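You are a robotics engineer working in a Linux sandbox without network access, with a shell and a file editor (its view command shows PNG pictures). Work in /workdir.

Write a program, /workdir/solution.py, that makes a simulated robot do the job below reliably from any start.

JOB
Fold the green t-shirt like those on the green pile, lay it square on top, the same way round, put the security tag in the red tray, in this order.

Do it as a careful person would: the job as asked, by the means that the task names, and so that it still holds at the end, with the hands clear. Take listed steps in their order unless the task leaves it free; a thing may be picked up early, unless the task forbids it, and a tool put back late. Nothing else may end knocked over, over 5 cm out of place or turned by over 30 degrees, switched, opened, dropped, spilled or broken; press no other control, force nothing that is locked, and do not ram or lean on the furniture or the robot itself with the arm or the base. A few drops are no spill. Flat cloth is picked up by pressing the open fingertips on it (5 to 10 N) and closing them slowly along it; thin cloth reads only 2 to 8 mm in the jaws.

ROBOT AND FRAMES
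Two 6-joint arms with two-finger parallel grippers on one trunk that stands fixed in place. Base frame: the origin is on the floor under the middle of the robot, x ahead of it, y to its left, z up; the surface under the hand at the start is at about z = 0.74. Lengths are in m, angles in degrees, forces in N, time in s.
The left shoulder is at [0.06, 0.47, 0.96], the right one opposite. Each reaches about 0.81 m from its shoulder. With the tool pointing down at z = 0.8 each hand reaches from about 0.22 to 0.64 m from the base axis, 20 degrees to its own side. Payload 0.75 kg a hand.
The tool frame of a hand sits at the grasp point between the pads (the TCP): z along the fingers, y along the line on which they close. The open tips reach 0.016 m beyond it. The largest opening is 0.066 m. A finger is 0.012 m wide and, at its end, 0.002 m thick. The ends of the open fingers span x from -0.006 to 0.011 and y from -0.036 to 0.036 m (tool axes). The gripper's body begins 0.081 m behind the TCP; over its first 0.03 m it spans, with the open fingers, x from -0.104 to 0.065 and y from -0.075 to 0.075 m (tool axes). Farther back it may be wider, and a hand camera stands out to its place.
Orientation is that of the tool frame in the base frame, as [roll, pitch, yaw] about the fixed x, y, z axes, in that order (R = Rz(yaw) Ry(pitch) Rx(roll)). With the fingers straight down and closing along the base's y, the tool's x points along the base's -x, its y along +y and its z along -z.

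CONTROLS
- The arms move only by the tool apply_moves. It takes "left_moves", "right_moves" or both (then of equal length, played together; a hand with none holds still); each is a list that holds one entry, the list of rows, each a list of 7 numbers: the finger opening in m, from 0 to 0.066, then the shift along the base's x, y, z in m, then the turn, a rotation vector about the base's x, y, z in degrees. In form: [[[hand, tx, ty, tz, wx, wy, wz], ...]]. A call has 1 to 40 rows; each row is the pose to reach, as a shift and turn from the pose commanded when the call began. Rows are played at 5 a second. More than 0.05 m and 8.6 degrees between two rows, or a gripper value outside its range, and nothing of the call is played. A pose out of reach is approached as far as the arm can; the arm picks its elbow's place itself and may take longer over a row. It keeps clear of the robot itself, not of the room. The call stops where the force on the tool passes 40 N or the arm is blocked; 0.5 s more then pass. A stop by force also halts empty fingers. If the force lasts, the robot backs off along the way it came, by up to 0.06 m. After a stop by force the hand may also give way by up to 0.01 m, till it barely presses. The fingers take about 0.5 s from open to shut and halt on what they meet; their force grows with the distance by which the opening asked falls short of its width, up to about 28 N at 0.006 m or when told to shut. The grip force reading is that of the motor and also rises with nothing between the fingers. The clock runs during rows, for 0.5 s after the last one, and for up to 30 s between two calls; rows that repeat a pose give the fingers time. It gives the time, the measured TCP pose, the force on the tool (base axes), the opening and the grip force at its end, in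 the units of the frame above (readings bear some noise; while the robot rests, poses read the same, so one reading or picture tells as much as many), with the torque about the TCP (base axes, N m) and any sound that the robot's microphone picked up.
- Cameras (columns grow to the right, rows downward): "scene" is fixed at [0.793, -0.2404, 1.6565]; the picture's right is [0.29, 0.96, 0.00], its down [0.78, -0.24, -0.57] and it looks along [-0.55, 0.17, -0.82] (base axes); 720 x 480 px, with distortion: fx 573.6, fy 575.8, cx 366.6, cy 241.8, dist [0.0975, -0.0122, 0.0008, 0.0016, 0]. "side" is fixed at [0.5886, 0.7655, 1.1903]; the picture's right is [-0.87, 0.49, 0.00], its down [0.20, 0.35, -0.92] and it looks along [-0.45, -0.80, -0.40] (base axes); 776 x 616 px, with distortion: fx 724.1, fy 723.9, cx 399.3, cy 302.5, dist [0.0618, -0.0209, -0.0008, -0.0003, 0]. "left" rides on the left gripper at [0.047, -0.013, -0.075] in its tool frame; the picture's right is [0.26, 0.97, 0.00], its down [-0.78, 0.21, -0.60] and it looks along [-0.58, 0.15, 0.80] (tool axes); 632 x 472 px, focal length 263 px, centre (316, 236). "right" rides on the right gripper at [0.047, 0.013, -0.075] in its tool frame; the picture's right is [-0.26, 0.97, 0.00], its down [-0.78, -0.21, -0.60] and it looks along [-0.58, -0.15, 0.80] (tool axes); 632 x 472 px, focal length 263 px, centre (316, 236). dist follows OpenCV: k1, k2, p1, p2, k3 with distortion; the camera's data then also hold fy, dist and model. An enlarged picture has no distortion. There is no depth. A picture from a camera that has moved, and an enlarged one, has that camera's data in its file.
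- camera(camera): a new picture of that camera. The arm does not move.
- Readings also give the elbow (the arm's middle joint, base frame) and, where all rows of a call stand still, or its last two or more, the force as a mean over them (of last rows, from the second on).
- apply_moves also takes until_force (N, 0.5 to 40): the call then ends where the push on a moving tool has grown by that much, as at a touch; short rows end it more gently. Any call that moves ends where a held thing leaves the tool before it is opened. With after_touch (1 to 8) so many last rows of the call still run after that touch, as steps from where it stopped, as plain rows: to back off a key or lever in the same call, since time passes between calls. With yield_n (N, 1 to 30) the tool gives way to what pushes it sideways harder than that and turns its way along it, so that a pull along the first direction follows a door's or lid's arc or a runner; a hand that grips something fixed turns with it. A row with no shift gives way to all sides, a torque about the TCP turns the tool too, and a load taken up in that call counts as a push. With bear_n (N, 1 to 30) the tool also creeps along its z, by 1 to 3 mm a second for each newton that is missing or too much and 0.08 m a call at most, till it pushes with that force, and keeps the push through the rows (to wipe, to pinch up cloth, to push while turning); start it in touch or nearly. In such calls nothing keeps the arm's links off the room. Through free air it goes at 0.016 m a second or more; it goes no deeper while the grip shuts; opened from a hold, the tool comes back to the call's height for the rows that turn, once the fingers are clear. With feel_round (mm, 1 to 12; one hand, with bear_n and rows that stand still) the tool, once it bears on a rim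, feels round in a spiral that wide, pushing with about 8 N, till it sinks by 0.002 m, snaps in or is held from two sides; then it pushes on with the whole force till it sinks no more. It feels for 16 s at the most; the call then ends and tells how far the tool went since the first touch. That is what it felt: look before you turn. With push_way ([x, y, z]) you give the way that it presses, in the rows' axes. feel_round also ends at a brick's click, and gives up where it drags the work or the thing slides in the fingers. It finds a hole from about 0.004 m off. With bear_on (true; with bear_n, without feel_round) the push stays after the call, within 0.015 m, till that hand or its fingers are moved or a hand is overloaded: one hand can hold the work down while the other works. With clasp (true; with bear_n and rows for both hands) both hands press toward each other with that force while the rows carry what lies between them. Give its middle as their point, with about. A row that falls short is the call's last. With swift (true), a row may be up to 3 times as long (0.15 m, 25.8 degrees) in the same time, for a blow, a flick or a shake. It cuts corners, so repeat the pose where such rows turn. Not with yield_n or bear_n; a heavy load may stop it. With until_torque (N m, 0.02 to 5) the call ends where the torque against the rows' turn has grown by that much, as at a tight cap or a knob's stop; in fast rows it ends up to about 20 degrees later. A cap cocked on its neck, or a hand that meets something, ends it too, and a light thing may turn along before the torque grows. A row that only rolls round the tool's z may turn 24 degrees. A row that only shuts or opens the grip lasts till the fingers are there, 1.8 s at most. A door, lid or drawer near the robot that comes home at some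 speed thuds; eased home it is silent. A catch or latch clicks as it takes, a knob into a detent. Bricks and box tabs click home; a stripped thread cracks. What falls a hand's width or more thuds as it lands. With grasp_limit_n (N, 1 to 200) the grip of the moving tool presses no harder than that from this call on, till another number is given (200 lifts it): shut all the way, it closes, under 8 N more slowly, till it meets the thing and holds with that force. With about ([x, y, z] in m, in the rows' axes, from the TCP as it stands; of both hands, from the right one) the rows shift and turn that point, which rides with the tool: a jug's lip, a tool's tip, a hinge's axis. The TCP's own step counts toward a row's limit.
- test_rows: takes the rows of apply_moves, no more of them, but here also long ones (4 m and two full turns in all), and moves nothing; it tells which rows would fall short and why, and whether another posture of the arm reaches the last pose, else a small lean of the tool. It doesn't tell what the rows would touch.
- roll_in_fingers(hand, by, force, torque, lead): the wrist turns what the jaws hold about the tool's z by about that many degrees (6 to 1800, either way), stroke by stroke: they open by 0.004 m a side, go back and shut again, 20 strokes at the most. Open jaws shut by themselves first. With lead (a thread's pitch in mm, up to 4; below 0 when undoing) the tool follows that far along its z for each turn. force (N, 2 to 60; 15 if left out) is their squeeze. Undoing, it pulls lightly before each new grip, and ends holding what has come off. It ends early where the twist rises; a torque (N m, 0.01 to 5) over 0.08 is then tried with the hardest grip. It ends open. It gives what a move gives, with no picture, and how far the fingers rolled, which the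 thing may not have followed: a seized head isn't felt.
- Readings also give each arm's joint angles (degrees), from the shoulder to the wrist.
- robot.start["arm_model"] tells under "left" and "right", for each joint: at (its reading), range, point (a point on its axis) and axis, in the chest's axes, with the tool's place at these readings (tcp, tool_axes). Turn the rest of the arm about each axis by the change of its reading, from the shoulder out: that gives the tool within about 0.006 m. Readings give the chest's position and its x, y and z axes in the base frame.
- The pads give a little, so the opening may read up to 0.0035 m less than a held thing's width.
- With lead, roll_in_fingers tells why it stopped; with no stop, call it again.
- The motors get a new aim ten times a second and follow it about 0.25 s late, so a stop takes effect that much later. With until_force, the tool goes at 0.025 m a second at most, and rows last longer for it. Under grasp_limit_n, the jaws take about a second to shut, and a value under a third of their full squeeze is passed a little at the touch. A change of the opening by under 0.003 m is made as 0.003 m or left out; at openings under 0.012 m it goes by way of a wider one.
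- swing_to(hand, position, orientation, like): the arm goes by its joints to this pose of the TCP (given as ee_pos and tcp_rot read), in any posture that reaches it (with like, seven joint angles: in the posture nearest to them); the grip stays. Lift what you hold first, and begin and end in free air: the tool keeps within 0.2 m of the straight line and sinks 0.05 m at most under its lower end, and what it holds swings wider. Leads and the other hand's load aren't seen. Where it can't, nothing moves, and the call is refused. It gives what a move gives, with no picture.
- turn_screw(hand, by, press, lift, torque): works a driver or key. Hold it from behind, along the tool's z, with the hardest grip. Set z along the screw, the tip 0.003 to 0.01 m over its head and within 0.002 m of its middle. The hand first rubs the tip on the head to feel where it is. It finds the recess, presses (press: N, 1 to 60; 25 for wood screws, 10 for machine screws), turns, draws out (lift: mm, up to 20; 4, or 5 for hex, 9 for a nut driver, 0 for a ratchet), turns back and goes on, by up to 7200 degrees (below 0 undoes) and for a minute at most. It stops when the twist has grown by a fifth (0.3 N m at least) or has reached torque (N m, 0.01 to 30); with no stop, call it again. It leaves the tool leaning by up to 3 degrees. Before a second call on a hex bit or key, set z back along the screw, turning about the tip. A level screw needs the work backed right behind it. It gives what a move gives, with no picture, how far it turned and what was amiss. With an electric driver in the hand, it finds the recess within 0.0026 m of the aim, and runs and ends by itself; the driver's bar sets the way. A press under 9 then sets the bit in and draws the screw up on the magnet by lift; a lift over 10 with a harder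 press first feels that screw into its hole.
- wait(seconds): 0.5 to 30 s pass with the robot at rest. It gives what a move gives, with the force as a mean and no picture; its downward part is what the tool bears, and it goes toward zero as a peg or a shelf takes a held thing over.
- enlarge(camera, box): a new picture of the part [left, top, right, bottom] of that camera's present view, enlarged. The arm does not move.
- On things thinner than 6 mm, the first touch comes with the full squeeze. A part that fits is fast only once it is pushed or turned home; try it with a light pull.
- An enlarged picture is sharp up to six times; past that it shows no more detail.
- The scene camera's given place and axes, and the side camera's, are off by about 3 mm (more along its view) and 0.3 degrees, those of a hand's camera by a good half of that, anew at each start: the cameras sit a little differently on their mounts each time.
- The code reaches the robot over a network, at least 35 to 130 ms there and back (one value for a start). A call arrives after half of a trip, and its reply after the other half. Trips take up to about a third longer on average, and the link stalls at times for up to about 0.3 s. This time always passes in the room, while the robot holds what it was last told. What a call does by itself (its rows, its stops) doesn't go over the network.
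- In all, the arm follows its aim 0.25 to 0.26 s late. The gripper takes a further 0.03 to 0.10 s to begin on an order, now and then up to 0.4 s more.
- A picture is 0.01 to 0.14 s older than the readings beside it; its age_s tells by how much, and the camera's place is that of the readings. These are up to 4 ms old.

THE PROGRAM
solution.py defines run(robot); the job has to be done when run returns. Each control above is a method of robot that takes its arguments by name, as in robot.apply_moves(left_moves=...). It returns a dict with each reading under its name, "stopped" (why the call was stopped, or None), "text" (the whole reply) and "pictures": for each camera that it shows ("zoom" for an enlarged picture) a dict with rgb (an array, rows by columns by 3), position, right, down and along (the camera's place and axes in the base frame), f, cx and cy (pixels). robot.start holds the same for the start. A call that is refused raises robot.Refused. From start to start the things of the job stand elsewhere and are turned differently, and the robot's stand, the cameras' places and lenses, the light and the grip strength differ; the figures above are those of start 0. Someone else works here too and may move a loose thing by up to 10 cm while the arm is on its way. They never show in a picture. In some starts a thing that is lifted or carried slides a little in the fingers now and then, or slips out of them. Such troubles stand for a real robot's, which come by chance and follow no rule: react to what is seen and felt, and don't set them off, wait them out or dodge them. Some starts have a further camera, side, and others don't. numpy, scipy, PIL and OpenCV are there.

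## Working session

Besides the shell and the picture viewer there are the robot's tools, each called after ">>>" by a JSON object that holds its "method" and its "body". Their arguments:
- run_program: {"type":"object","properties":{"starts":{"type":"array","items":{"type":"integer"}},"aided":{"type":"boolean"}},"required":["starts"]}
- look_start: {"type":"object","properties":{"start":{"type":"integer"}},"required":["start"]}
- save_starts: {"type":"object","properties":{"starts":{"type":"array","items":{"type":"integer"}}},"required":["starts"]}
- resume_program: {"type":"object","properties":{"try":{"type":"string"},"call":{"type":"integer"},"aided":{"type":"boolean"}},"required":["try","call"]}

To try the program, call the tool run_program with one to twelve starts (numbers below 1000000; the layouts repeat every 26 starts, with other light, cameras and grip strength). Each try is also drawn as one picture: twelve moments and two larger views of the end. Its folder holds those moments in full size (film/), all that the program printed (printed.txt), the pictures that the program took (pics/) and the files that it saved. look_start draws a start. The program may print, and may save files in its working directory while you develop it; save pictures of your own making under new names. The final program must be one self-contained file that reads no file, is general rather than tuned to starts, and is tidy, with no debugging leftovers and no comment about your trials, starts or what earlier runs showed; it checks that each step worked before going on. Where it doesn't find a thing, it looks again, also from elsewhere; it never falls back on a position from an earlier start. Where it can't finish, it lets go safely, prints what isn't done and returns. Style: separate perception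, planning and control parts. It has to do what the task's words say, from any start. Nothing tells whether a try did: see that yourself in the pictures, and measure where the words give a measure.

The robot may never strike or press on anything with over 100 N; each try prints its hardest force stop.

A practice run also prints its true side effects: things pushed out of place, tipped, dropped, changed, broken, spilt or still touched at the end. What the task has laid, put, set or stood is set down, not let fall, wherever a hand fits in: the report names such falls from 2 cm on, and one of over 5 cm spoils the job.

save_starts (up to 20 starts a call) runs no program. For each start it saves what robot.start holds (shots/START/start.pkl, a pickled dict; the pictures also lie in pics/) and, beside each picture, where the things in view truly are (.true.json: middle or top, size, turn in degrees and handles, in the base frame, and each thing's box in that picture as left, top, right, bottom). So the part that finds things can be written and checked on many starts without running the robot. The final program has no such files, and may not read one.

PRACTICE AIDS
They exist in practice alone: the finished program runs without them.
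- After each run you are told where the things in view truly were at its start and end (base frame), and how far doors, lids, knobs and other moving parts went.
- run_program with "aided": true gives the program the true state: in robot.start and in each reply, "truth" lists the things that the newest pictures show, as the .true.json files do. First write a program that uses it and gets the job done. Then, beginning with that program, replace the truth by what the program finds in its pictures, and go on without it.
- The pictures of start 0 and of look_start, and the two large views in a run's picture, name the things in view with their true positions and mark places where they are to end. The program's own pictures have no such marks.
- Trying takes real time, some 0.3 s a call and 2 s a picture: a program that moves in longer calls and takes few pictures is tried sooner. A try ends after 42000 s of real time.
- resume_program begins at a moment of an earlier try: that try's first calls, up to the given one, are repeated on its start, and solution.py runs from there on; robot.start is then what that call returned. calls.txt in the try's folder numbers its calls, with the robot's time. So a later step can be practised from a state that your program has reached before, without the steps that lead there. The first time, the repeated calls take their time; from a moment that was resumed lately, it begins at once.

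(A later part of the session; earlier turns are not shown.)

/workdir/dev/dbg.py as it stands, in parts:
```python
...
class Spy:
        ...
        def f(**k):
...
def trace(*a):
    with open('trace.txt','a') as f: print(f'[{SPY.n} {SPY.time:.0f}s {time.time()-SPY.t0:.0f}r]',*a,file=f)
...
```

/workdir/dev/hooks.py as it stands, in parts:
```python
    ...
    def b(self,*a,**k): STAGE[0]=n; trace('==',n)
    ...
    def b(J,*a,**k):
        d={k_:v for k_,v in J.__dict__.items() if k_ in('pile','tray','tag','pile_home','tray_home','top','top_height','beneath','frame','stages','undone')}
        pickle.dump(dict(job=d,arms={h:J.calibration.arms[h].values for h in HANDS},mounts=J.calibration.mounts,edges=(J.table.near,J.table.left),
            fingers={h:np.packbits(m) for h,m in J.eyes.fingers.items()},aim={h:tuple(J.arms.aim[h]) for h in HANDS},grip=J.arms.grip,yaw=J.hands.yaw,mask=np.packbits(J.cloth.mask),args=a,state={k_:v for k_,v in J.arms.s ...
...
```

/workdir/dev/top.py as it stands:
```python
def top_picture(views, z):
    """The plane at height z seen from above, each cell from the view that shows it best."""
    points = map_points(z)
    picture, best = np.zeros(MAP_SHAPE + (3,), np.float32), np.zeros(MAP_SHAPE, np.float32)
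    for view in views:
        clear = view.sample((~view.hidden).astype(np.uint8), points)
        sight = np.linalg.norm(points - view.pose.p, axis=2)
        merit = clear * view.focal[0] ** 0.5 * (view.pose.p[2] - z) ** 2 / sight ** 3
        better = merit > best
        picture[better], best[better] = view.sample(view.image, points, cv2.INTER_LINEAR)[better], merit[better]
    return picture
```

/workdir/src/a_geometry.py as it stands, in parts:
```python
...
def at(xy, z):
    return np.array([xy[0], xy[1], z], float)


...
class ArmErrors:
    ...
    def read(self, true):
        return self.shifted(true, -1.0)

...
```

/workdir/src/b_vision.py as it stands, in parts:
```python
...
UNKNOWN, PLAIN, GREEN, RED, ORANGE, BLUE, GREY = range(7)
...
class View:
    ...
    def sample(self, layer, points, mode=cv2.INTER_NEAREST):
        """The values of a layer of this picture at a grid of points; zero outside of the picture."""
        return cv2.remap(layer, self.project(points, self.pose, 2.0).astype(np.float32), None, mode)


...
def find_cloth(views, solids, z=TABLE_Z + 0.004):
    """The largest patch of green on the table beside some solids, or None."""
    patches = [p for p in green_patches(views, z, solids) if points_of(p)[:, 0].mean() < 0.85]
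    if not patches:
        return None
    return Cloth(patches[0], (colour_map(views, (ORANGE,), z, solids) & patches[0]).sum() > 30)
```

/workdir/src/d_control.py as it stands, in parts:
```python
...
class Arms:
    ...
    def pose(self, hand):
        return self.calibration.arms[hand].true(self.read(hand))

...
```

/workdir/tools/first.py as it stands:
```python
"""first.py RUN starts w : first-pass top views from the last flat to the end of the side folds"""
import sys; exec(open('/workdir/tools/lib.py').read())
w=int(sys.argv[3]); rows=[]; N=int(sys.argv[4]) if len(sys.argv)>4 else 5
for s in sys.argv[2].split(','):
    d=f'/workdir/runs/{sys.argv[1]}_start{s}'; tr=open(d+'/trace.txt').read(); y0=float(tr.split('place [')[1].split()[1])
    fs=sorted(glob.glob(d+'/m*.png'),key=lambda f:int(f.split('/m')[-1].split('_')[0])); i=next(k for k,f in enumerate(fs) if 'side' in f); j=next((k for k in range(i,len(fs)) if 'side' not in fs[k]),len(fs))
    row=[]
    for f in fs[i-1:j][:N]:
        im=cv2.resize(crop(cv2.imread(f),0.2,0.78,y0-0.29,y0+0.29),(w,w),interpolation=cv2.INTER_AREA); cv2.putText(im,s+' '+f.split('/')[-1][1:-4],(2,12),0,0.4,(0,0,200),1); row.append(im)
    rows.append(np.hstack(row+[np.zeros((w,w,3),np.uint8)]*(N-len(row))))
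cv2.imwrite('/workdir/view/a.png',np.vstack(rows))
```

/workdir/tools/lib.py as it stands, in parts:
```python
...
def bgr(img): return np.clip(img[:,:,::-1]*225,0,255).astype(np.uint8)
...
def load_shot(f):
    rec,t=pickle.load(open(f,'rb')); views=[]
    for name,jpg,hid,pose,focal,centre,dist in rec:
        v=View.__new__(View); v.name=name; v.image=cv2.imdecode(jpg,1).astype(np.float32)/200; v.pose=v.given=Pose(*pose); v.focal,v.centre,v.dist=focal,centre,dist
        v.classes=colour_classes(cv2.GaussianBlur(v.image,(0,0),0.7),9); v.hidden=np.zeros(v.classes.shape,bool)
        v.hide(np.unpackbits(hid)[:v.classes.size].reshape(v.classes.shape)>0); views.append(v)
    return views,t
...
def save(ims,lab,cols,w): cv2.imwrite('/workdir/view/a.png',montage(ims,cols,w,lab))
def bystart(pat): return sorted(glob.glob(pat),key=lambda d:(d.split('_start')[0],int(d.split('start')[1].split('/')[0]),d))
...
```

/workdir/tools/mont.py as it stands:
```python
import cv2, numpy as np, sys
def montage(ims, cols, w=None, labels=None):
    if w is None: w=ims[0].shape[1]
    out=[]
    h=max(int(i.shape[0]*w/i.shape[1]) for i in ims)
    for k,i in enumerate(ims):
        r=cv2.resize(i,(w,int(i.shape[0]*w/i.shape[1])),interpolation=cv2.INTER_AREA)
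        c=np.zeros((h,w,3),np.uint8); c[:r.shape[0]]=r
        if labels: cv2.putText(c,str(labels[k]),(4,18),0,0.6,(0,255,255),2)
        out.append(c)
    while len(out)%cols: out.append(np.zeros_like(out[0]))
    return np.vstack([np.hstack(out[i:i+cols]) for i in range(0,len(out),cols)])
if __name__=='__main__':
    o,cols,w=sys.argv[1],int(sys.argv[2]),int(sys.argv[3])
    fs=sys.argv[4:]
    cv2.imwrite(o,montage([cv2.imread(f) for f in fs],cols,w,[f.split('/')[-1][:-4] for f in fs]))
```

>>> {"method": "run_program", "body": {"starts": [286,287,288,292,293,294,295,298,300,301,303,309], "aided": true}}

```text
start 286: the program ran to its end; ended at 533 s after 341 calls; force stops 0; side effects: gt pile was pushed out of place; picture: runs/032_start286/film.png
truly, at the start (base frame, m): green t-shirt middle [0.485, 0.009, 0.768], its own corners (two of the hem, then the upper outer ends) [[0.538, -0.048, 0.742], [0.448, -0.013, 0.741], [0.547, 0.069, 0.741], [0.531, 0.026, 0.777]], the middle of its top edge [0.521, 0.034, 0.769], 22% lying open; security tag middle [0.309, -0.449, 0.751], turned 12.0 degrees; red tray top [0.339, 0.314, 0.744], turned 105.0 degrees; red tray middle [0.339, 0.314, 0.755], turned -75.0 degrees
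truly, at the end (base frame, m): green t-shirt middle [0.401, -0.21, 0.818], its own corners (two of the hem, then the upper outer ends) [[0.481, -0.144, 0.808], [0.47, -0.277, 0.809], [0.447, -0.163, 0.832], [0.406, -0.156, 0.811]], the middle of its top edge [0.519, -0.183, 0.804], 28% lying open; security tag middle [0.291, -0.49, 0.751], turned 13.0 degrees; red tray top [0.33, 0.396, 0.744], turned 90.0 degrees; red tray middle [0.33, 0.396, 0.755], turned -90.0 degrees; folded green t-shirt middle [0.411, -0.213, 0.792], turned -76.0 degrees; folded green t-shirt middle [0.417, -0.216, 0.771], turned -75.0 degrees; folded green t-shirt middle [0.421, -0.207, 0.75], turned -78.0 degrees
Not done: put the pile back; put the tag in the tray; put the tray back

start 287: the program ran to its end; ended at 463 s after 277 calls; force stops 0; side effects: gt pile was pushed out of place; picture: runs/032_start287/film.png
truly, at the start (base frame, m): green t-shirt middle [0.404, 0.125, 0.768], its own corners (two of the hem, then the upper outer ends) [[0.428, 0.051, 0.742], [0.361, 0.121, 0.741], [0.486, 0.154, 0.741], [0.453, 0.122, 0.776]], the middle of its top edge [0.447, 0.133, 0.769], 22% lying open; security tag middle [0.366, -0.263, 0.751], turned 178.0 degrees; red tray top [0.413, 0.339, 0.744], turned 103.0 degrees; red tray middle [0.413, 0.339, 0.755], turned -77.0 degrees; folded green t-shirt middle [0.603, -0.305, 0.792], turned -116.0 degrees; folded green t-shirt middle [0.601, -0.309, 0.771], turned -115.0 degrees; folded green t-shirt middle [0.608, -0.305, 0.75], turned -118.0 degrees
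truly, at the end (base frame, m): green t-shirt middle [0.394, -0.172, 0.818], its own corners (two of the hem, then the upper outer ends) [[0.452, -0.117, 0.807], [0.423, -0.242, 0.804], [0.464, -0.185, 0.811], [0.455, -0.114, 0.809]], the middle of its top edge [0.534, -0.158, 0.801], 31% lying open; security tag middle [0.298, -0.4, 0.751], turned 178.0 degrees; red tray top [0.339, 0.392, 0.744], turned 90.0 degrees; red tray middle [0.339, 0.392, 0.755], turned -90.0 degrees; folded green t-shirt middle [0.416, -0.169, 0.792], turned -77.0 degrees; folded green t-shirt middle [0.423, -0.171, 0.771], turned -76.0 degrees; folded green t-shirt middle [0.427, -0.163, 0.75], turned -79.0 degrees
Not done: put the pile back; put the tag in the tray; put the tray back

start 288: the program ran to its end; ended at 514 s after 323 calls; force stops 1, the hardest at 48 N; side effects: gt pile was pushed out of place; picture: runs/032_start288/film.png
truly, at the start (base frame, m): green t-shirt middle [0.466, -0.165, 0.768], its own corners (two of the hem, then the upper outer ends) [[0.532, -0.205, 0.742], [0.437, -0.196, 0.741], [0.51, -0.089, 0.741], [0.506, -0.135, 0.776]], the middle of its top edge [0.494, -0.13, 0.769], 22% lying open; security tag middle [0.322, -0.432, 0.751], turned 81.0 degrees; red tray top [0.49, 0.141, 0.744], turned 120.0 degrees; red tray middle [0.49, 0.141, 0.755], turned -60.0 degrees; folded green t-shirt middle [0.567, -0.529, 0.792], turned -106.0 degrees; folded green t-shirt middle [0.567, -0.541, 0.771], turned -105.0 degrees; folded green t-shirt middle [0.574, -0.535, 0.75], turned -107.0 degrees
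truly, at the end (base frame, m): green t-shirt middle [0.398, -0.177, 0.814], its own corners (two of the hem, then the upper outer ends) [[0.459, -0.083, 0.805], [0.473, -0.28, 0.793], [0.393, -0.19, 0.813], [0.448, -0.128, 0.807]], the middle of its top edge [0.524, -0.146, 0.8], 33% lying open; security tag middle [0.312, -0.59, 0.751], turned 81.0 degrees; red tray top [0.374, 0.323, 0.744], turned 90.0 degrees; red tray middle [0.374, 0.323, 0.755], turned -90.0 degrees; folded green t-shirt middle [0.411, -0.189, 0.792], turned -78.0 degrees; folded green t-shirt middle [0.418, -0.191, 0.771], turned -77.0 degrees; folded green t-shirt middle [0.422, -0.183, 0.75], turned -80.0 degrees
Not done: put the pile back; put the tag in the tray; put the tray back

start 292: the program ran to its end; ended at 437 s after 242 calls; force stops 0; side effects: gt pile was pushed out of place; picture: runs/032_start292/film.png
truly, at the start (base frame, m): green t-shirt middle [0.47, 0.168, 0.768], its own corners (two of the hem, then the upper outer ends) [[0.502, 0.097, 0.742], [0.428, 0.158, 0.741], [0.548, 0.205, 0.741], [0.52, 0.169, 0.776]], the middle of its top edge [0.512, 0.18, 0.769], 22% lying open; security tag middle [0.277, -0.376, 0.751], turned -47.0 degrees; red tray top [0.494, 0.425, 0.744], turned 79.0 degrees; folded green t-shirt middle [0.559, -0.206, 0.792], turned -71.0 degrees; folded green t-shirt middle [0.565, -0.213, 0.771], turned -70.0 degrees; folded green t-shirt middle [0.569, -0.203, 0.75], turned -72.0 degrees; red tray middle [0.494, 0.425, 0.755], turned -101.0 degrees
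truly, at the end (base frame, m): green t-shirt middle [0.396, -0.2, 0.817], its own corners (two of the hem, then the upper outer ends) [[0.461, -0.104, 0.807], [0.479, -0.247, 0.812], [0.445, -0.154, 0.822], [0.43, -0.197, 0.806]], the middle of its top edge [0.499, -0.133, 0.804], 29% lying open; security tag middle [0.294, -0.456, 0.751], turned -47.0 degrees; red tray top [0.494, 0.425, 0.744], turned 79.0 degrees; folded green t-shirt middle [0.413, -0.211, 0.792], turned -71.0 degrees; folded green t-shirt middle [0.42, -0.217, 0.771], turned -70.0 degrees; red tray middle [0.494, 0.425, 0.755], turned -101.0 degrees; folded green t-shirt middle [0.423, -0.207, 0.75], turned -73.0 degrees
Not done: lay it square on the pile; put the pile back; put the tag in the tray

start 293: the program ran to its end; ended at 405 s after 254 calls; force stops 0; side effects: gt pile was pushed out of place; picture: runs/032_start293/film.png
truly, at the start (base frame, m): green t-shirt middle [0.425, -0.086, 0.768], its own corners (two of the hem, then the upper outer ends) [[0.463, -0.154, 0.742], [0.385, -0.098, 0.741], [0.501, -0.042, 0.741], [0.475, -0.08, 0.776]], the middle of its top edge [0.467, -0.069, 0.769], 22% lying open; security tag middle [0.281, -0.292, 0.751], turned 52.0 degrees; red tray top [0.403, 0.283, 0.744], turned 98.0 degrees; red tray middle [0.403, 0.283, 0.755], turned -82.0 degrees; folded green t-shirt middle [0.5, -0.465, 0.792], turned -74.0 degrees; folded green t-shirt middle [0.506, -0.469, 0.771], turned -73.0 degrees
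truly, at the end (base frame, m): green t-shirt middle [0.419, -0.199, 0.815], its own corners (two of the hem, then the upper outer ends) [[0.473, -0.074, 0.8], [0.49, -0.263, 0.815], [0.46, -0.174, 0.808], [0.471, -0.111, 0.812]], the middle of its top edge [0.545, -0.182, 0.794], 34% lying open; security tag middle [0.296, -0.544, 0.751], turned 53.0 degrees; red tray top [0.333, 0.395, 0.744], turned 90.0 degrees; red tray middle [0.333, 0.395, 0.755], turned -90.0 degrees; folded green t-shirt middle [0.426, -0.199, 0.792], turned -76.0 degrees; folded green t-shirt middle [0.433, -0.204, 0.771], turned -75.0 degrees; folded green t-shirt middle [0.437, -0.195, 0.75], turned -78.0 degrees
Not done: put the pile back; put the tag in the tray; put the tray back

start 294: the program ran to its end; ended at 379 s after 235 calls; force stops 0; side effects: gt pile was pushed out of place; picture: runs/032_start294/film.png
truly, at the start (base frame, m): green t-shirt middle [0.489, 0.224, 0.768], its own corners (two of the hem, then the upper outer ends) [[0.527, 0.156, 0.742], [0.449, 0.212, 0.741], [0.565, 0.268, 0.741], [0.539, 0.23, 0.776]], the middle of its top edge [0.531, 0.24, 0.769], 22% lying open; security tag middle [0.478, -0.378, 0.751], turned -50.0 degrees; red tray top [0.498, 0.406, 0.744], turned 112.0 degrees; folded green t-shirt middle [0.531, -0.17, 0.792], turned -99.0 degrees; folded green t-shirt middle [0.533, -0.183, 0.771], turned -98.0 degrees; folded green t-shirt middle [0.539, -0.179, 0.75], turned -100.0 degrees; red tray middle [0.498, 0.406, 0.755], turned -68.0 degrees
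truly, at the end (base frame, m): green t-shirt middle [0.397, -0.2, 0.817], its own corners (two of the hem, then the upper outer ends) [[0.475, -0.135, 0.813], [0.509, -0.261, 0.812], [0.428, -0.159, 0.824], [0.385, -0.179, 0.811]], the middle of its top edge [0.511, -0.178, 0.804], 28% lying open; security tag middle [0.312, -0.475, 0.751], turned -52.0 degrees; red tray top [0.498, 0.406, 0.744], turned 112.0 degrees; folded green t-shirt middle [0.412, -0.199, 0.792], turned -79.0 degrees; red tray middle [0.498, 0.406, 0.755], turned -68.0 degrees; folded green t-shirt middle [0.418, -0.2, 0.771], turned -78.0 degrees; folded green t-shirt middle [0.423, -0.193, 0.75], turned -80.0 degrees
Not done: put the pile back; put the tag in the tray

start 295: the program ran to its end; ended at 420 s after 255 calls; force stops 0; side effects: gt pile was pushed out of place; picture: runs/032_start295/film.png
truly, at the start (base frame, m): green t-shirt middle [0.513, -0.209, 0.768], its own corners (two of the hem, then the upper outer ends) [[0.574, -0.258, 0.742], [0.48, -0.236, 0.741], [0.567, -0.141, 0.741], [0.557, -0.186, 0.776]], the middle of its top edge [0.546, -0.179, 0.769], 22% lying open; security tag middle [0.321, -0.506, 0.751], turned 34.0 degrees; red tray top [0.386, 0.109, 0.744], turned 84.0 degrees; red tray middle [0.386, 0.109, 0.755], turned -96.0 degrees; folded green t-shirt middle [0.564, -0.502, 0.792], turned -110.0 degrees; folded green t-shirt middle [0.564, -0.511, 0.771], turned -109.0 degrees; folded green t-shirt middle [0.571, -0.505, 0.75], turned -111.0 degrees
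truly, at the end (base frame, m): green t-shirt middle [0.401, -0.198, 0.816], its own corners (two of the hem, then the upper outer ends) [[0.461, -0.102, 0.808], [0.466, -0.282, 0.81], [0.467, -0.246, 0.825], [0.436, -0.154, 0.808]], the middle of its top edge [0.523, -0.178, 0.8], 31% lying open; security tag middle [0.286, -0.507, 0.751], turned 34.0 degrees; red tray top [0.334, 0.32, 0.744], turned 90.0 degrees; red tray middle [0.334, 0.32, 0.755], turned -90.0 degrees; folded green t-shirt middle [0.406, -0.198, 0.792], turned -77.0 degrees; folded green t-shirt middle [0.413, -0.201, 0.771], turned -76.0 degrees; folded green t-shirt middle [0.417, -0.192, 0.75], turned -79.0 degrees
Not done: put the pile back; put the tag in the tray; put the tray back

start 298: the program ran to its end; ended at 401 s after 253 calls; force stops 0; side effects: gt pile was pushed out of place; picture: runs/032_start298/film.png
truly, at the start (base frame, m): green t-shirt middle [0.549, 0.164, 0.768], its own corners (two of the hem, then the upper outer ends) [[0.62, 0.132, 0.742], [0.524, 0.13, 0.741], [0.584, 0.244, 0.741], [0.586, 0.198, 0.776]], the middle of its top edge [0.573, 0.201, 0.769], 22% lying open; security tag middle [0.458, -0.169, 0.751], turned 28.0 degrees; red tray top [0.464, 0.42, 0.744], turned 76.0 degrees; red tray middle [0.464, 0.42, 0.755], turned -104.0 degrees; folded green t-shirt middle [0.554, -0.339, 0.792], turned -72.0 degrees; folded green t-shirt middle [0.56, -0.345, 0.771], turned -71.0 degrees; folded green t-shirt middle [0.563, -0.335, 0.75], turned -74.0 degrees
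truly, at the end (base frame, m): green t-shirt middle [0.422, -0.213, 0.816], its own corners (two of the hem, then the upper outer ends) [[0.481, -0.13, 0.809], [0.519, -0.272, 0.804], [0.459, -0.181, 0.824], [0.459, -0.144, 0.821]], the middle of its top edge [0.543, -0.199, 0.804], 31% lying open; security tag middle [0.366, -0.526, 0.751], turned 27.0 degrees; red tray top [0.464, 0.42, 0.744], turned 76.0 degrees; red tray middle [0.464, 0.42, 0.755], turned -104.0 degrees; folded green t-shirt middle [0.433, -0.212, 0.792], turned -72.0 degrees; folded green t-shirt middle [0.439, -0.218, 0.771], turned -70.0 degrees; folded green t-shirt middle [0.443, -0.208, 0.75], turned -73.0 degrees
Not done: put the pile back; put the tag in the tray

start 300: the program ran to its end; ended at 501 s after 330 calls; force stops 1, the hardest at 41 N; side effects: gt pile was pushed out of place; picture: runs/032_start300/film.png
truly, at the start (base frame, m): green t-shirt middle [0.418, -0.068, 0.768], its own corners (two of the hem, then the upper outer ends) [[0.484, -0.108, 0.742], [0.389, -0.099, 0.741], [0.462, 0.008, 0.741], [0.458, -0.038, 0.776]], the middle of its top edge [0.446, -0.033, 0.769], 22% lying open; security tag middle [0.351, -0.372, 0.751], turned -168.0 degrees; red tray top [0.377, 0.199, 0.744], turned 127.0 degrees; folded green t-shirt middle [0.541, -0.498, 0.792], turned -79.0 degrees; folded green t-shirt middle [0.547, -0.499, 0.771], turned -78.0 degrees; folded green t-shirt middle [0.551, -0.492, 0.75], turned -80.0 degrees; red tray middle [0.377, 0.199, 0.755], turned -53.0 degrees
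truly, at the end (base frame, m): green t-shirt middle [0.393, -0.17, 0.819], its own corners (two of the hem, then the upper outer ends) [[0.48, -0.11, 0.808], [0.442, -0.246, 0.812], [0.45, -0.168, 0.835], [0.44, -0.127, 0.823]], the middle of its top edge [0.514, -0.154, 0.804], 27% lying open; security tag middle [0.283, -0.506, 0.751], turned -170.0 degrees; red tray top [0.328, 0.398, 0.744], turned 90.0 degrees; red tray middle [0.328, 0.398, 0.755], turned -90.0 degrees; folded green t-shirt middle [0.406, -0.166, 0.792], turned -77.0 degrees; folded green t-shirt middle [0.413, -0.169, 0.771], turned -76.0 degrees; folded green t-shirt middle [0.417, -0.16, 0.75], turned -79.0 degrees
Not done: put the pile back; put the tag in the tray; put the tray back

start 301: the program ran to its end; ended at 436 s after 261 calls; force stops 0; side effects: gt pile was pushed out of place; picture: runs/032_start301/film.png
truly, at the start (base frame, m): green t-shirt middle [0.604, -0.102, 0.768], its own corners (two of the hem, then the upper outer ends) [[0.662, -0.154, 0.742], [0.569, -0.127, 0.741], [0.662, -0.036, 0.741], [0.649, -0.081, 0.776]], the middle of its top edge [0.638, -0.073, 0.769], 22% lying open; security tag middle [0.505, -0.375, 0.751], turned -74.0 degrees; red tray top [0.475, 0.246, 0.744], turned 72.0 degrees; red tray middle [0.475, 0.246, 0.755], turned -108.0 degrees; folded green t-shirt middle [0.594, -0.578, 0.792], turned -111.0 degrees
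truly, at the end (base frame, m): green t-shirt middle [0.412, -0.152, 0.816], its own corners (two of the hem, then the upper outer ends) [[0.49, -0.082, 0.807], [0.478, -0.235, 0.804], [0.437, -0.129, 0.827], [0.435, -0.149, 0.81]], the middle of its top edge [0.535, -0.109, 0.803], 32% lying open; security tag middle [0.388, -0.704, 0.751], turned -73.0 degrees; red tray top [0.42, 0.37, 0.744], turned 90.0 degrees; red tray middle [0.42, 0.37, 0.755], turned -90.0 degrees; folded green t-shirt middle [0.43, -0.157, 0.792], turned -76.0 degrees; folded green t-shirt middle [0.437, -0.16, 0.771], turned -75.0 degrees; folded green t-shirt middle [0.441, -0.151, 0.75], turned -78.0 degrees
Not done: put the pile back; put the tag in the tray; put the tray back

start 303: the program ran to its end; ended at 460 s after 259 calls; force stops 0; side effects: gt pile was pushed out of place; picture: runs/032_start303/film.png
truly, at the start (base frame, m): green t-shirt middle [0.553, -0.184, 0.768], its own corners (two of the hem, then the upper outer ends) [[0.581, -0.257, 0.742], [0.511, -0.191, 0.741], [0.634, -0.152, 0.741], [0.603, -0.185, 0.777]], the middle of its top edge [0.597, -0.174, 0.769], 22% lying open; security tag middle [0.327, -0.4, 0.751], turned 85.0 degrees; red tray top [0.412, 0.147, 0.744], turned 61.0 degrees; red tray middle [0.412, 0.147, 0.755], turned -119.0 degrees; folded green t-shirt middle [0.587, -0.642, 0.792], turned -73.0 degrees; folded green t-shirt middle [0.593, -0.646, 0.771], turned -72.0 degrees; folded green t-shirt middle [0.597, -0.637, 0.75], turned -75.0 degrees
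truly, at the end (base frame, m): green t-shirt middle [0.399, -0.198, 0.817], its own corners (two of the hem, then the upper outer ends) [[0.455, -0.122, 0.807], [0.474, -0.235, 0.815], [0.405, -0.199, 0.814], [0.453, -0.155, 0.813]], the middle of its top edge [0.523, -0.163, 0.804], 29% lying open; security tag middle [0.315, -0.567, 0.751], turned 85.0 degrees; red tray top [0.372, 0.321, 0.744], turned 91.0 degrees; red tray middle [0.372, 0.321, 0.755], turned -89.0 degrees; folded green t-shirt middle [0.415, -0.189, 0.792], turned -71.0 degrees; folded green t-shirt middle [0.421, -0.196, 0.771], turned -70.0 degrees; folded green t-shirt middle [0.425, -0.187, 0.75], turned -72.0 degrees
Not done: put the pile back; put the tag in the tray; put the tray back

start 309: the program ran to its end; ended at 419 s after 265 calls; force stops 0; side effects: gt pile was pushed out of place; picture: runs/032_start309/film.png
truly, at the start (base frame, m): green t-shirt middle [0.485, -0.194, 0.768], its own corners (two of the hem, then the upper outer ends) [[0.526, -0.26, 0.742], [0.445, -0.209, 0.741], [0.558, -0.147, 0.741], [0.534, -0.186, 0.776]], the middle of its top edge [0.525, -0.176, 0.769], 22% lying open; security tag middle [0.296, -0.434, 0.751], turned 156.0 degrees; red tray top [0.353, 0.057, 0.744], turned 73.0 degrees; red tray middle [0.353, 0.057, 0.755], turned -107.0 degrees; folded green t-shirt middle [0.541, -0.501, 0.792], turned -98.0 degrees; folded green t-shirt middle [0.543, -0.513, 0.771], turned -97.0 degrees; folded green t-shirt middle [0.549, -0.51, 0.75], turned -100.0 degrees
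truly, at the end (base frame, m): green t-shirt middle [0.397, -0.19, 0.815], its own corners (two of the hem, then the upper outer ends) [[0.461, -0.111, 0.809], [0.469, -0.275, 0.803], [0.477, -0.193, 0.803], [0.404, -0.123, 0.811]], the middle of its top edge [0.515, -0.139, 0.804], 33% lying open; security tag middle [0.287, -0.55, 0.751], turned 157.0 degrees; red tray top [0.331, 0.322, 0.744], turned 90.0 degrees; red tray middle [0.331, 0.322, 0.755], turned -90.0 degrees; folded green t-shirt middle [0.411, -0.19, 0.792], turned -78.0 degrees; folded green t-shirt middle [0.418, -0.192, 0.771], turned -77.0 degrees; folded green t-shirt middle [0.422, -0.184, 0.75], turned -80.0 degrees
Not done: put the pile back; put the tag in the tray; put the tray back
```

```bash
cd /workdir; python3 tools/corn.py 032 | while read l; do s=${l%% *}; echo "$(grep -m1 variant runs/032_start$s/trace.txt | awk '{print $NF}') $l" | sed -E 's/hands [^ ]+ [^ ]+ //'; done; for d in runs/032_*; do echo "${d##*start} $(grep -h ' strip ' $d/trace.txt | tail -1| cut -d']' -f3) $(grep -E '==|LETGO' $d/trace.txt | sed -E 's/^\[[^]]*\] //; s/== //; s/LETGO.*Trouble: /!/' | cut -c1-30 | tr '\n' ',')"; done; for d in runs/032_*; do grep -B2 -A1 'STOP' $d/trace.txt | grep -v '^      own' | sed "s/^/${d##*start} /" | cut -c1-190; done; python3 tools/onpile.py 032 ends 330
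```

```text
F 286 strip -376,3 -383,10 pack 215,172 -67,-8 -47,-17 hang 136,28,31 143,-64,51 n 182,12,3 laid 85,50 42,-76 n [112, 3]
S 287 strip -402,-15 -394,7 pack 229,178 -51,5 -50,-51 hang 136,21,62 140,-72,91 n 171,-28,8 laid 47,43 -10,-73 n [117, -16]
F 288 strip -376,-19 -384,8 pack 220,186 -54,-10 -46,-29 hang 137,50,38 120,-81,58 n 161,5,-2 laid 69,94 42,-102 n [119, 19]
F 292 strip -388,-17 -377,-7 pack 212,170 -68,-15 -54,-19 hang 133,45,26 152,-33,57 n 167,38,10 laid 80,86 51,-56 n [107, 46]
S 293 strip -409,-18 -403,10 pack 225,197 -64,34 -69,-23 hang 151,74,39 150,-56,66 n 182,-11,0 laid 76,110 47,-78 n [120, -12]
S 294 strip -412,-30 -408,13 pack 217,184 -80,12 -99,-18 hang 132,44,34 141,-55,18 n 173,13,9 laid 74,51 83,-79 n [101, 2]
F 295 strip -399,-21 -395,19 pack 226,191 -76,33 -59,-51 hang 138,52,42 127,-68,59 n 164,-10,5 laid 75,81 40,-95 n [119, -7]
F 298 strip -369,-5 -375,18 pack 218,189 -59,10 -80,-45 hang 134,45,41 134,-81,34 n 170,-18,8 laid 71,63 63,-84 n [109, -22]
F 300 strip -396,-4 -406,18 pack 219,172 -67,2 -67,-45 hang 133,18,30 136,-53,77 n 166,-6,10 laid 85,38 17,-86 n [108, -13]
S 301 strip -418,-32 -381,13 pack 228,191 -84,10 -52,-52 hang 139,30,39 132,-75,70 n 187,18,11 laid 76,58 28,-87 n [113, 21]
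S 303 strip -412,-18 -411,3 pack 226,179 -74,7 -55,-45 hang 129,27,55 158,-49,68 n 172,1,13 laid 60,50 41,-63 n [111, -11]
S 309 strip -422,-19 -407,21 pack 221,196 -72,0 -62,-94 hang 133,35,45 113,-83,62 n 184,30,6 laid 65,67 39,-95 n [112, 28]
286  [0.167 0.165 0.167 0.167 0.174 0.177 0.175 0.168 0.151 tray,tag,stretch,flat,side,half,!the shirt could not be pinche,half,!the shirt could not be pinche,half,turn,drape,
287  [0.166 0.163 0.163 0.169 0.179 0.181 0.171 0.161 0.153 tray,tag,stretch,flat,flat,side,half,turn,drape,
288  [0.177 0.179 0.179 0.184 0.189 0.193 0.19  0.176 0.155 tray,tag,stretch,fetch,flat,side,half,!the shirt could not be pinche,half,turn,drape,
292  [0.164 0.168 0.163 0.163 0.169 0.169 0.165 0.165 0.143 tag,stretch,flat,side,half,turn,drape,
293  [0.164 0.176 0.18  0.19  0.194 0.192 0.19  0.184 0.174 tray,tag,stretch,flat,side,half,turn,drape,
294  [0.169 0.171 0.171 0.175 0.179 0.181 0.187 0.177 0.169 tag,stretch,flat,side,half,turn,drape,
295  [0.17  0.167 0.156 0.178 0.183 0.187 0.197 0.197 0.174 tray,tag,stretch,fetch,flat,side,half,turn,drape,
298  [0.175 0.177 0.177 0.185 0.201 0.207 0.207 0.191 0.167 tag,stretch,flat,side,half,turn,drape,
300  [0.167 0.165 0.163 0.169 0.178 0.183 0.179 0.171 0.168 tray,LETGO ow 5 (left hand): the he,tray,tag,stretch,flat,flat,side,half,!the shirt could not be pinche,half,turn,drape,
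301  [0.163 0.17  0.173 0.177 0.183 0.193 0.189 0.187 0.179 tray,tag,stretch,fetch,flat,side,half,turn,drape,
303  [0.167 0.171 0.171 0.175 0.177 0.177 0.175 0.167 0.161 tray,tag,stretch,fetch,flat,flat,side,half,turn,drape,
309  [0.169 0.175 0.181 0.187 0.193 0.199 0.195 0.185 0.175 tray,tag,stretch,fetch,flat,side,half,turn,drape,
286 [186 283s 1949r] strip [0.712 0.033 0.797] [0.167 0.163 0.163 0.165 0.173 0.175 0.173 0.173 0.163]
286 [189 286s 1952r] pinch left [0.288 0.089 0.74 ] -89 25 right [ 0.296 -0.04   0.74 ] 91 25
286 [192 291s 2023r] STOP apply_moves stopped in row 4 (right hand): the held thing left the tool; the commanded pose is now the measured one
286 [192 291s 2023r] missed l[0.287 0.089 0.747] w18.3/0 Fz2.5 r[ 0.299 -0.043  0.745] w17.6/0 Fz3.2 
288 [224 343s 2222r] strip [ 0.697 -0.013 -3.29 ] [0.179 0.18  0.178 0.185 0.189 0.197 0.192 0.176 0.156]
288 [227 347s 2226r] pinch left [0.29  0.061 0.74 ] -93 30 right [ 0.285 -0.059  0.74 ] 87 30
288 [230 351s 2281r] STOP apply_moves stopped in row 5 (left hand): the force on the tool passed its limit at 48 N (the readings are from after the stop); the commanded pose is now the measu
288 [230 351s 2281r] missed l[0.286 0.063 0.745] w13.9/0 Fz0.4 r[ 0.287 -0.058  0.75 ] w8.6/0 Fz2.9 
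293 [219 348s 2698r] box [  0.383   0.144 -39.   ] [0.225 0.197]
293 [222 353s 2701r] pinch left [0.507 0.141 0.74 ] -129 25 right [0.416 0.024 0.74 ] 51 25
293 [225 358s 2769r] STOP apply_moves stopped in row 5 (left hand): the held thing left the tool; the commanded pose is now the measured one
293 [225 358s 2769r] missed l[0.506 0.14  0.754] w9.3/3 Fz3.4 r[0.417 0.033 0.755] w10.4/5 Fz1.6 
300 [35 47s 108r] approached tray [ 0.388  0.193 36.629]
300 [40 55s 112r] grasped left [0.359 0.231 0.751] 0.0035
300 [43 59s 115r] STOP apply_moves stopped in row 5 (left hand): the held thing left the tool; the commanded pose is now the measured one
300 [43 59s 115r] LETGO ow 5 (left hand): the held thing left the tool; the commanded pose is now the measured one
300 --
300 [253 373s 2501r] strip [ 0.699  0.029 -0.732] [0.173 0.169 0.167 0.171 0.181 0.185 0.183 0.177 0.168]
300 [256 376s 2504r] pinch left [0.281 0.102 0.74 ] -91 25 right [ 0.287 -0.033  0.74 ] 89 25
300 [259 381s 2554r] STOP apply_moves stopped in row 4 (left hand): the force on the tool passed its limit at 41 N (the readings are from after the stop); the commanded pose is now the measu
300 [259 381s 2554r] missed l[0.274 0.101 0.745] w22.6/0 Fz4.3 r[ 0.28  -0.036  0.747] w18.3/2 Fz3.8 
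```

View /workdir/view/a.png

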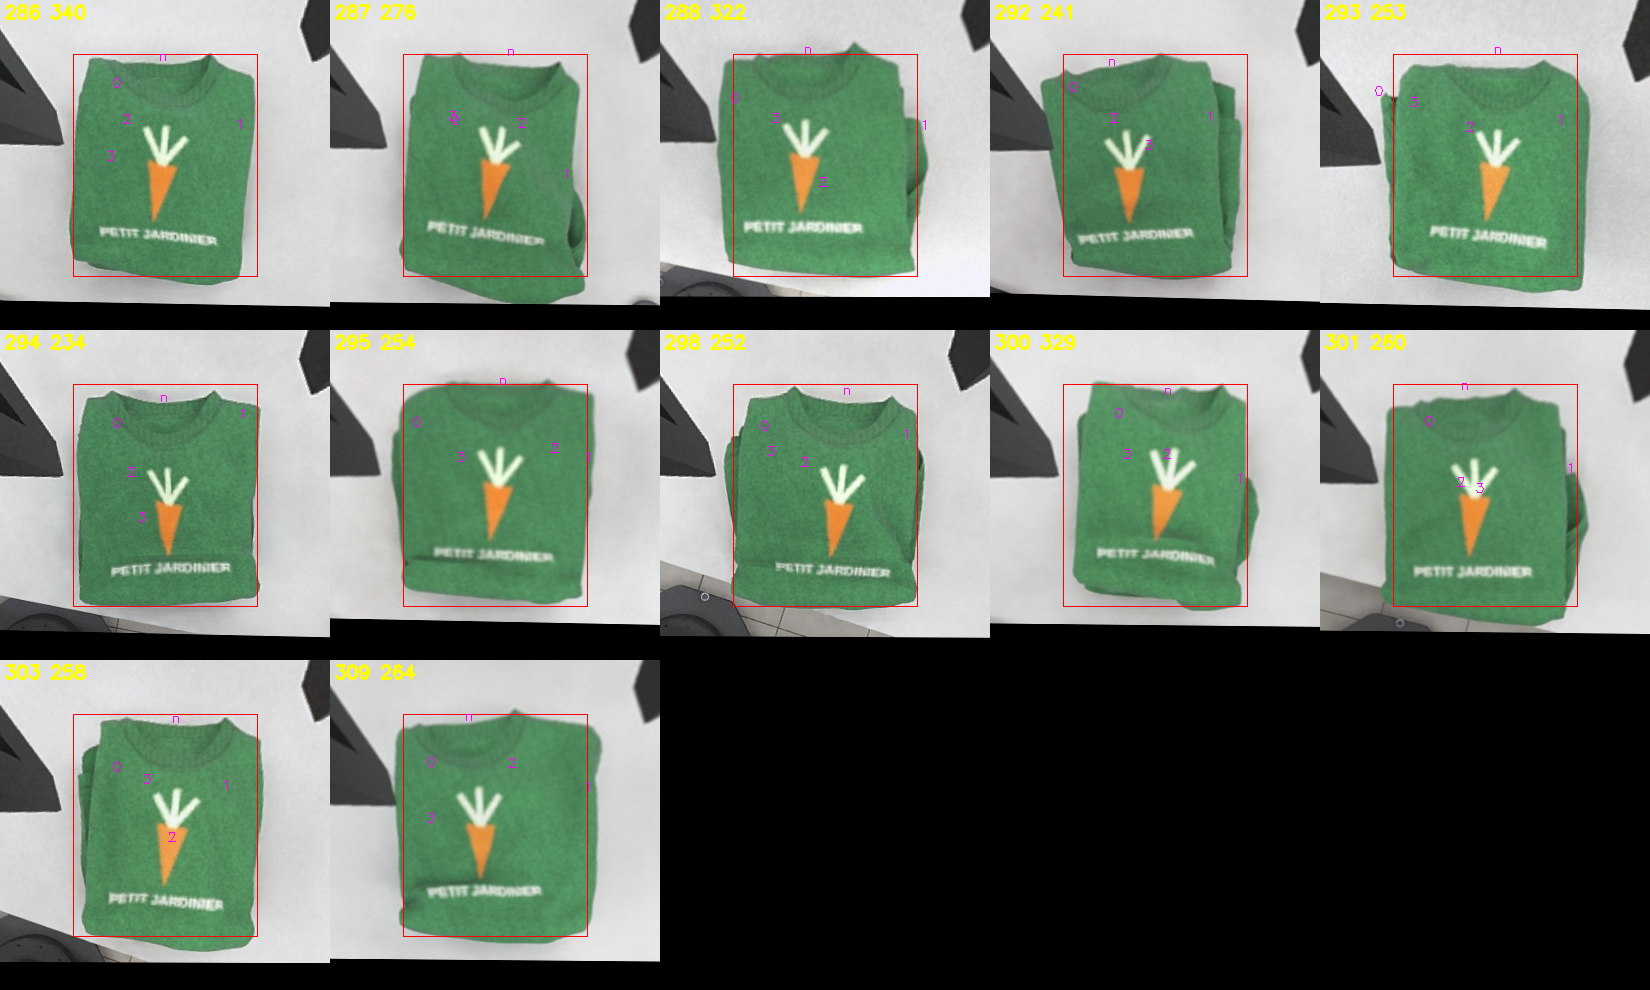

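```bash
cd /workdir && for d in runs/032_*; do awk '/== half/{f=1} /== turn/{exit} f' $d/trace.txt | grep -E '\] (pinch |missed|pinched True)' | sed -E "s/^\[[^]]*\]/${d##*start}/; s/ 0.74 \]/]/g; s/  +/ /g" | paste - - | sed -E 's/\t[0-9]+//; s/pinch left//; s/right//' | cut -c1-190; done; cat > tools/hempinch.py <<'E'
"""hempinch.py RUN w: the strip's hem with the spots of the first half-fold pinch"""
import sys,re; exec(open('/workdir/tools/lib.py').read())
w=int(sys.argv[2]); ims=[];lab=[]
for d in sum([bystart(f'/workdir/runs/{r}'+('' if 'start' in r else '_*')) for r in sys.argv[1].split(',')],[]):
    T=open(d+'/trace.txt').read().split('== half')[1]; m=re.search(r'pinch left \[(.*?)\].*right \[(.*?)\]',T); sp=[np.array(m[i].split(),float) for i in (1,2)]
    views,t=load_shot(sorted(glob.glob(d+'/m*_side.pkl'))[-1]); c=(sp[0]+sp[1])[:2]/2+[0.04,0]; h=int(w*0.7); S=0.24
    g=(np.indices((h,w)).transpose(1,2,0)-[h/2,w/2])*-S/w; Pp=np.dstack([g+c,np.full((h,w),0.747)])
    v=max(views,key=lambda v:v.sample((~v.hidden).astype(np.uint8),Pp).mean()**8*((v.pose.p[2]-0.74)/np.linalg.norm(v.pose.p-at(c,0.74)))**3)
    im=v.sample(v.image,Pp,cv2.INTER_CUBIC); gl=np.median(im[v.sample(v.classes,Pp)==GREEN][:,1]); im=bgr((im/gl)**2*0.6).copy()
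    q=lambda p:(int(w/2-(p[1]-c[1])*w/S),int(h/2-(p[0]-c[0])*w/S))
    cv2.polylines(im,[np.array([q(p) for p in find_cloth(views,[]).outline])],True,(255,0,0),1)
    for p in t['own_corners'][:2]: cv2.circle(im,q(p),3,(255,0,255),1)
    for p in sp: cv2.line(im,q(p-[0.018,0,0]),q(p+[0.018,0,0]),(0,0,255),1)
    ims.append(im); lab.append(d.split('start')[-1])
save(ims,lab,min(len(ims),1800//w),w)
E
python3 tools/hempinch.py 032 300
```

```text
286  [0.288 0.089] -89 25  [ 0.296 -0.04 ] 91 25 missed l[0.287 0.089 0.747] w18.3/0 Fz2.5 r[ 0.299 -0.043 0.745] w17.6/0 Fz3.2 
286  [0.289 0.085] -89 30  [ 0.299 -0.036 ] 91 30 missed l[0.292 0.084 0.749] w0.0/4 Fz10.0 r[ 0.302 -0.032 0.748] w2.6/18 Fz10.0 
286  [0.29 0.085] -88 30  [ 0.306 -0.036 ] 92 30 missed l[0.292 0.084 0.749] w0.0/6 Fz9.0 r[ 0.309 -0.036 0.748] w3.1/19 Fz8.2 
286  [0.287 0.084] -89 30  [ 0.305 -0.034 ] 91 30 missed l[0.289 0.084 0.749] w0.0/5 Fz9.3 r[ 0.307 -0.033 0.748] w3.5/20 Fz10.7 
286  [0.284 0.082] -88 30  [ 0.299 -0.035 ] 92 30 missed l[0.288 0.079 0.749] w0.0/7 Fz8.5 r[ 0.303 -0.033 0.748] w2.2/25 Fz8.7 
286  [0.281 0.082] -88 30  [ 0.299 -0.034 ] 92 30 missed l[0.284 0.08 0.749] w0.0/20 Fz11.1 r[ 0.301 -0.034 0.748] w3.1/25 Fz10.1 
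286  [0.285 0.082] -88 30  [ 0.296 -0.035 ] 92 30 pinched True l[0.287 0.081 0.749] w1.3/12 Fz8.9 r[ 0.299 -0.033 0.747] w3.3/18 Fz10.4 
287  [0.302 0.069] -88 30  [ 0.301 -0.049 ] 92 30 pinched True l[0.304 0.067 0.75 ] w1.7/24 Fz10.4 r[ 0.303 -0.047 0.751] w3.1/20 Fz10.0 
288  [0.302 0.066] -93 25  [ 0.284 -0.061 ] 87 25 missed l[0.299 0.068 0.744] w0.0/26 Fz11.6 r[ 0.286 -0.06 0.75 ] w3.3/34 Fz9.2 
288  [0.288 0.061] -93 25  [ 0.284 -0.068 ] 87 25 missed l[0.285 0.063 0.744] w0.0/26 Fz12.8 r[ 0.288 -0.066 0.749] w2.6/23 Fz11.9 
288  [0.295 0.065] -93 25  [ 0.286 -0.064 ] 87 25 missed l[0.298 0.063 0.746] w0.0/9 Fz9.0 r[ 0.289 -0.061 0.749] w3.3/25 Fz9.4 
288  [0.29 0.061] -93 30  [ 0.285 -0.059 ] 87 30 missed l[0.286 0.063 0.745] w13.9/0 Fz0.4 r[ 0.287 -0.058 0.75 ] w8.6/0 Fz2.9 
288  [0.302 0.065] -94 30  [ 0.286 -0.06 ] 86 30 missed l[0.304 0.063 0.747] w0.0/20 Fz9.1 r[ 0.288 -0.058 0.749] w3.3/20 Fz7.6 
288  [0.285 0.063] -93 30  [ 0.284 -0.058 ] 87 30 pinched True l[0.288 0.061 0.746] w1.7/22 Fz8.4 r[ 0.287 -0.055 0.75 ] w3.3/21 Fz8.9 
292  [0.315 0.087] -90 30  [ 0.309 -0.032 ] 90 30 missed l[0.316 0.086 0.742] w0.0/16 Fz9.2 r[ 0.311 -0.029 0.747] w2.5/22 Fz10.7 
292  [0.312 0.084] -90 30  [ 0.307 -0.024 ] 90 30 pinched True l[0.312 0.082 0.742] w1.9/11 Fz8.2 r[ 0.31 -0.022 0.748] w2.9/25 Fz11.1 
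293  [0.308 0.084] -94 25  [ 0.297 -0.054 ] 86 25 pinched True l[0.31 0.082 0.747] w2.3/19 Fz8.7 r[ 0.299 -0.052 0.747] w2.3/13 Fz9.8 
294  [0.306 0.083] -87 25  [ 0.292 -0.053 ] 93 25 pinched True l[0.307 0.082 0.748] w2.6/8 Fz8.8 r[ 0.296 -0.051 0.748] w2.3/21 Fz8.5 
295  [0.297 0.071] -93 25  [ 0.283 -0.07 ] 87 25 pinched True l[0.298 0.069 0.749] w1.8/18 Fz8.8 r[ 0.286 -0.068 0.748] w2.6/15 Fz9.5 
298  [0.344 0.092] -94 25  [ 0.334 -0.048 ] 86 25 missed l[0.345 0.091 0.747] w0.0/8 Fz9.6 r[ 0.336 -0.046 0.745] w3.3/23 Fz9.4 
298  [0.336 0.09 ] -94 25  [ 0.334 -0.042 ] 86 25 pinched True l[0.338 0.088 0.746] w2.1/31 Fz10.1 r[ 0.337 -0.041 0.747] w4.2/24 Fz7.9 
300  [0.281 0.096] -90 25  [ 0.282 -0.033 ] 90 25 missed l[0.277 0.097 0.745] w0.0/22 Fz14.5 r[ 0.285 -0.03 0.749] w3.2/20 Fz8.9 
300  [0.285 0.1 ] -90 25  [ 0.292 -0.039 ] 90 25 missed l[0.283 0.097 0.745] w0.0/2 Fz8.6 r[ 0.295 -0.037 0.748] w2.6/18 Fz8.9 
300  [0.283 0.102] -91 25  [ 0.294 -0.035 ] 89 25 missed l[0.282 0.101 0.745] w0.0/5 Fz3.9 r[ 0.296 -0.033 0.748] w2.9/14 Fz8.6 
300  [0.281 0.102] -91 25  [ 0.287 -0.033 ] 89 25 missed l[0.274 0.101 0.745] w22.6/0 Fz4.3 r[ 0.28 -0.036 0.747] w18.3/2 Fz3.8 
300  [0.282 0.1 ] -91 25  [ 0.286 -0.033 ] 89 25 pinched True l[0.283 0.098 0.746] w1.7/19 Fz11.8 r[ 0.288 -0.032 0.747] w2.6/20 Fz7.9 
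301  [0.334 0.049] -86 25  [ 0.337 -0.093 ] 94 25 pinched True l[0.333 0.047 0.745] w1.6/33 Fz8.8 r[ 0.34 -0.09 0.75] w3.1/33 Fz9.5 
303  [0.282 0.056] -88 30  [ 0.282 -0.071 ] 92 30 pinched True l[0.284 0.055 0.747] w2.3/22 Fz9.8 r[ 0.283 -0.07 0.749] w2.3/33 Fz9.4 
309  [0.3 0.035] -85 25  [ 0.308 -0.106 ] 95 25 pinched True l[0.3 0.034 0.747] w1.8/24 Fz9.4 r[ 0.311 -0.104 0.748] w2.2/34 Fz7.3 
```

View /workdir/view/a.png

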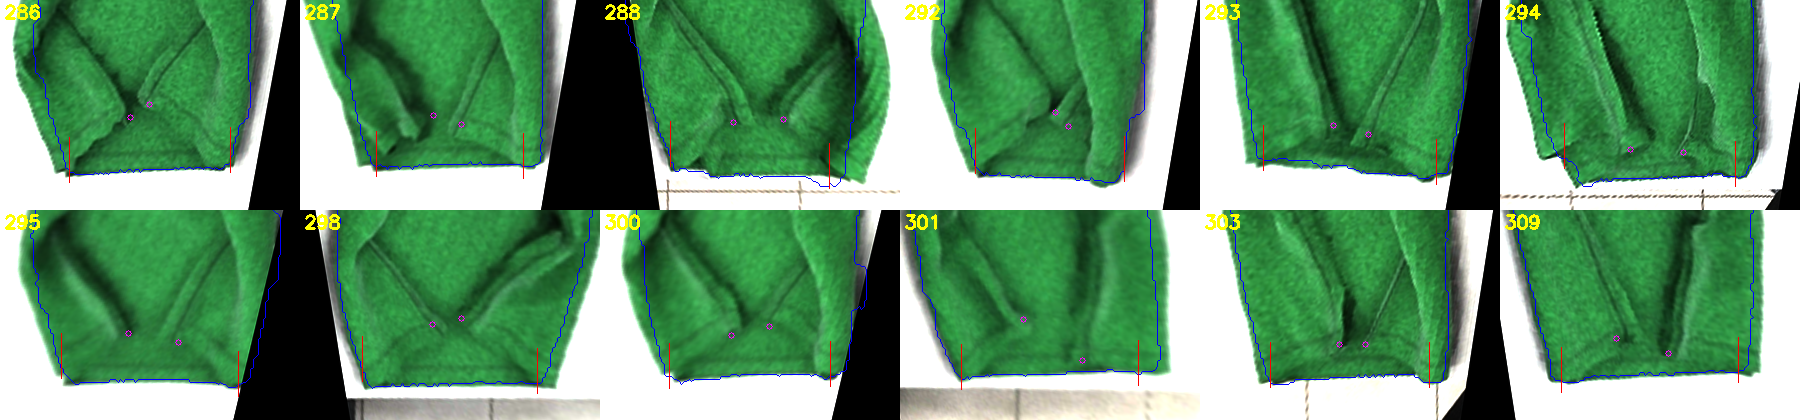

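```bash
cd /workdir && cat > tools/sleeves.py <<'E'
"""sleeves.py RUN: per side fold: pinch -> goal in the shirt's frame; widths of the strip"""
import sys,re,glob,numpy as np
def sf(p,f):
    c,s=np.cos(np.radians(f[2])),np.sin(np.radians(f[2])); d=np.array(p[:2])-f[:2]; return np.round(1000*np.array([c*d[0]+s*d[1],-s*d[0]+c*d[1]])).astype(int)
fl=lambda s:np.array(s.split(),float)
for d in sorted(glob.glob(f'/workdir/runs/{sys.argv[1]}_*'),key=lambda d:int(d.split('start')[-1])):
    T=open(d+'/trace.txt').read(); a,b=T.split('== half')[0].split('== side',1); f=fl(re.findall(r'fit \[(.*?)\]',a)[-1]); out=[]
    for l in b.split('\n'):
        if m:=re.search(r'\] fit \[(.*?)\]',l): f=fl(m[1])
        if m:=re.search(r'pinch (\w)\w+ \[(.*?)\]',l): h,p=m[1],sf(fl(m[2]),f)
        if 'carried' in l: g=sf(fl(re.search(h+r'\[(.*?)\]',l)[1]),f); out.append(f'{p[0]},{p[1]}>{g[0]-p[0]:+},{g[1]}')
    w=fl(re.findall(r'strip \[.*?\] \[(.*?)\]',T)[0]); print(d.split('start')[-1],' '.join(out),'W',int(1000*w[0]),int(1000*w.max()),int(1000*w[-1]))
E
python3 tools/sleeves.py 032; python3 tools/first.py 032 293,298,309 240 7
```

```text
286 -420,141>+21,47 -416,-150>+24,-37 -120,229>+1,-38 -115,-167>+2,-27 -115,-42>-5,-35 W 167 175 163
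287 -419,146>+2,38 -421,-143>+4,-39 -109,158>+3,33 -115,57>-8,35 -137,-191>-2,0 W 166 181 153
288 -407,147>+23,43 -413,-149>+23,-36 -139,172>+0,20 -127,-197>+2,6 W 177 192 163
292 -416,150>+24,37 -420,-144>+24,-42 -106,169>+0,23 -121,-206>+3,14 W 166 171 146
293 -407,141>+2,41 -413,-150>+7,-31 -149,222>+3,-29 -118,-159>+0,-36 W 164 194 174
294 -399,148>+2,33 -419,-138>+6,-45 -121,218>+2,-26 -118,-174>+3,-21 W 169 187 169
295 -417,146>+23,42 -418,-147>+21,-41 -118,151>+3,41 -115,69>-4,33 -116,-176>-1,-16 W 170 197 174
298 -405,140>+21,48 -410,-154>+22,-33 -122,234>-25,-41 -118,-160>+1,-32 W 170 199 172
300 -423,148>+23,39 -418,-150>+26,-37 -117,162>-1,27 -115,47>-8,35 -124,-179>+2,-12 W 171 179 163
301 -407,134>+4,46 -424,-147>+4,-34 -139,207>+2,-13 -124,-197>+3,0 W 163 193 179
303 -405,155>+4,26 -421,-143>+4,-37 -115,160>-1,31 -119,-191>+2,-2 W 167 177 161
309 -404,144>+6,37 -416,-149>+3,-33 -147,198>+1,-5 -121,-176>+0,-20 -332,-105>-3,-90 W 169 199 175
```

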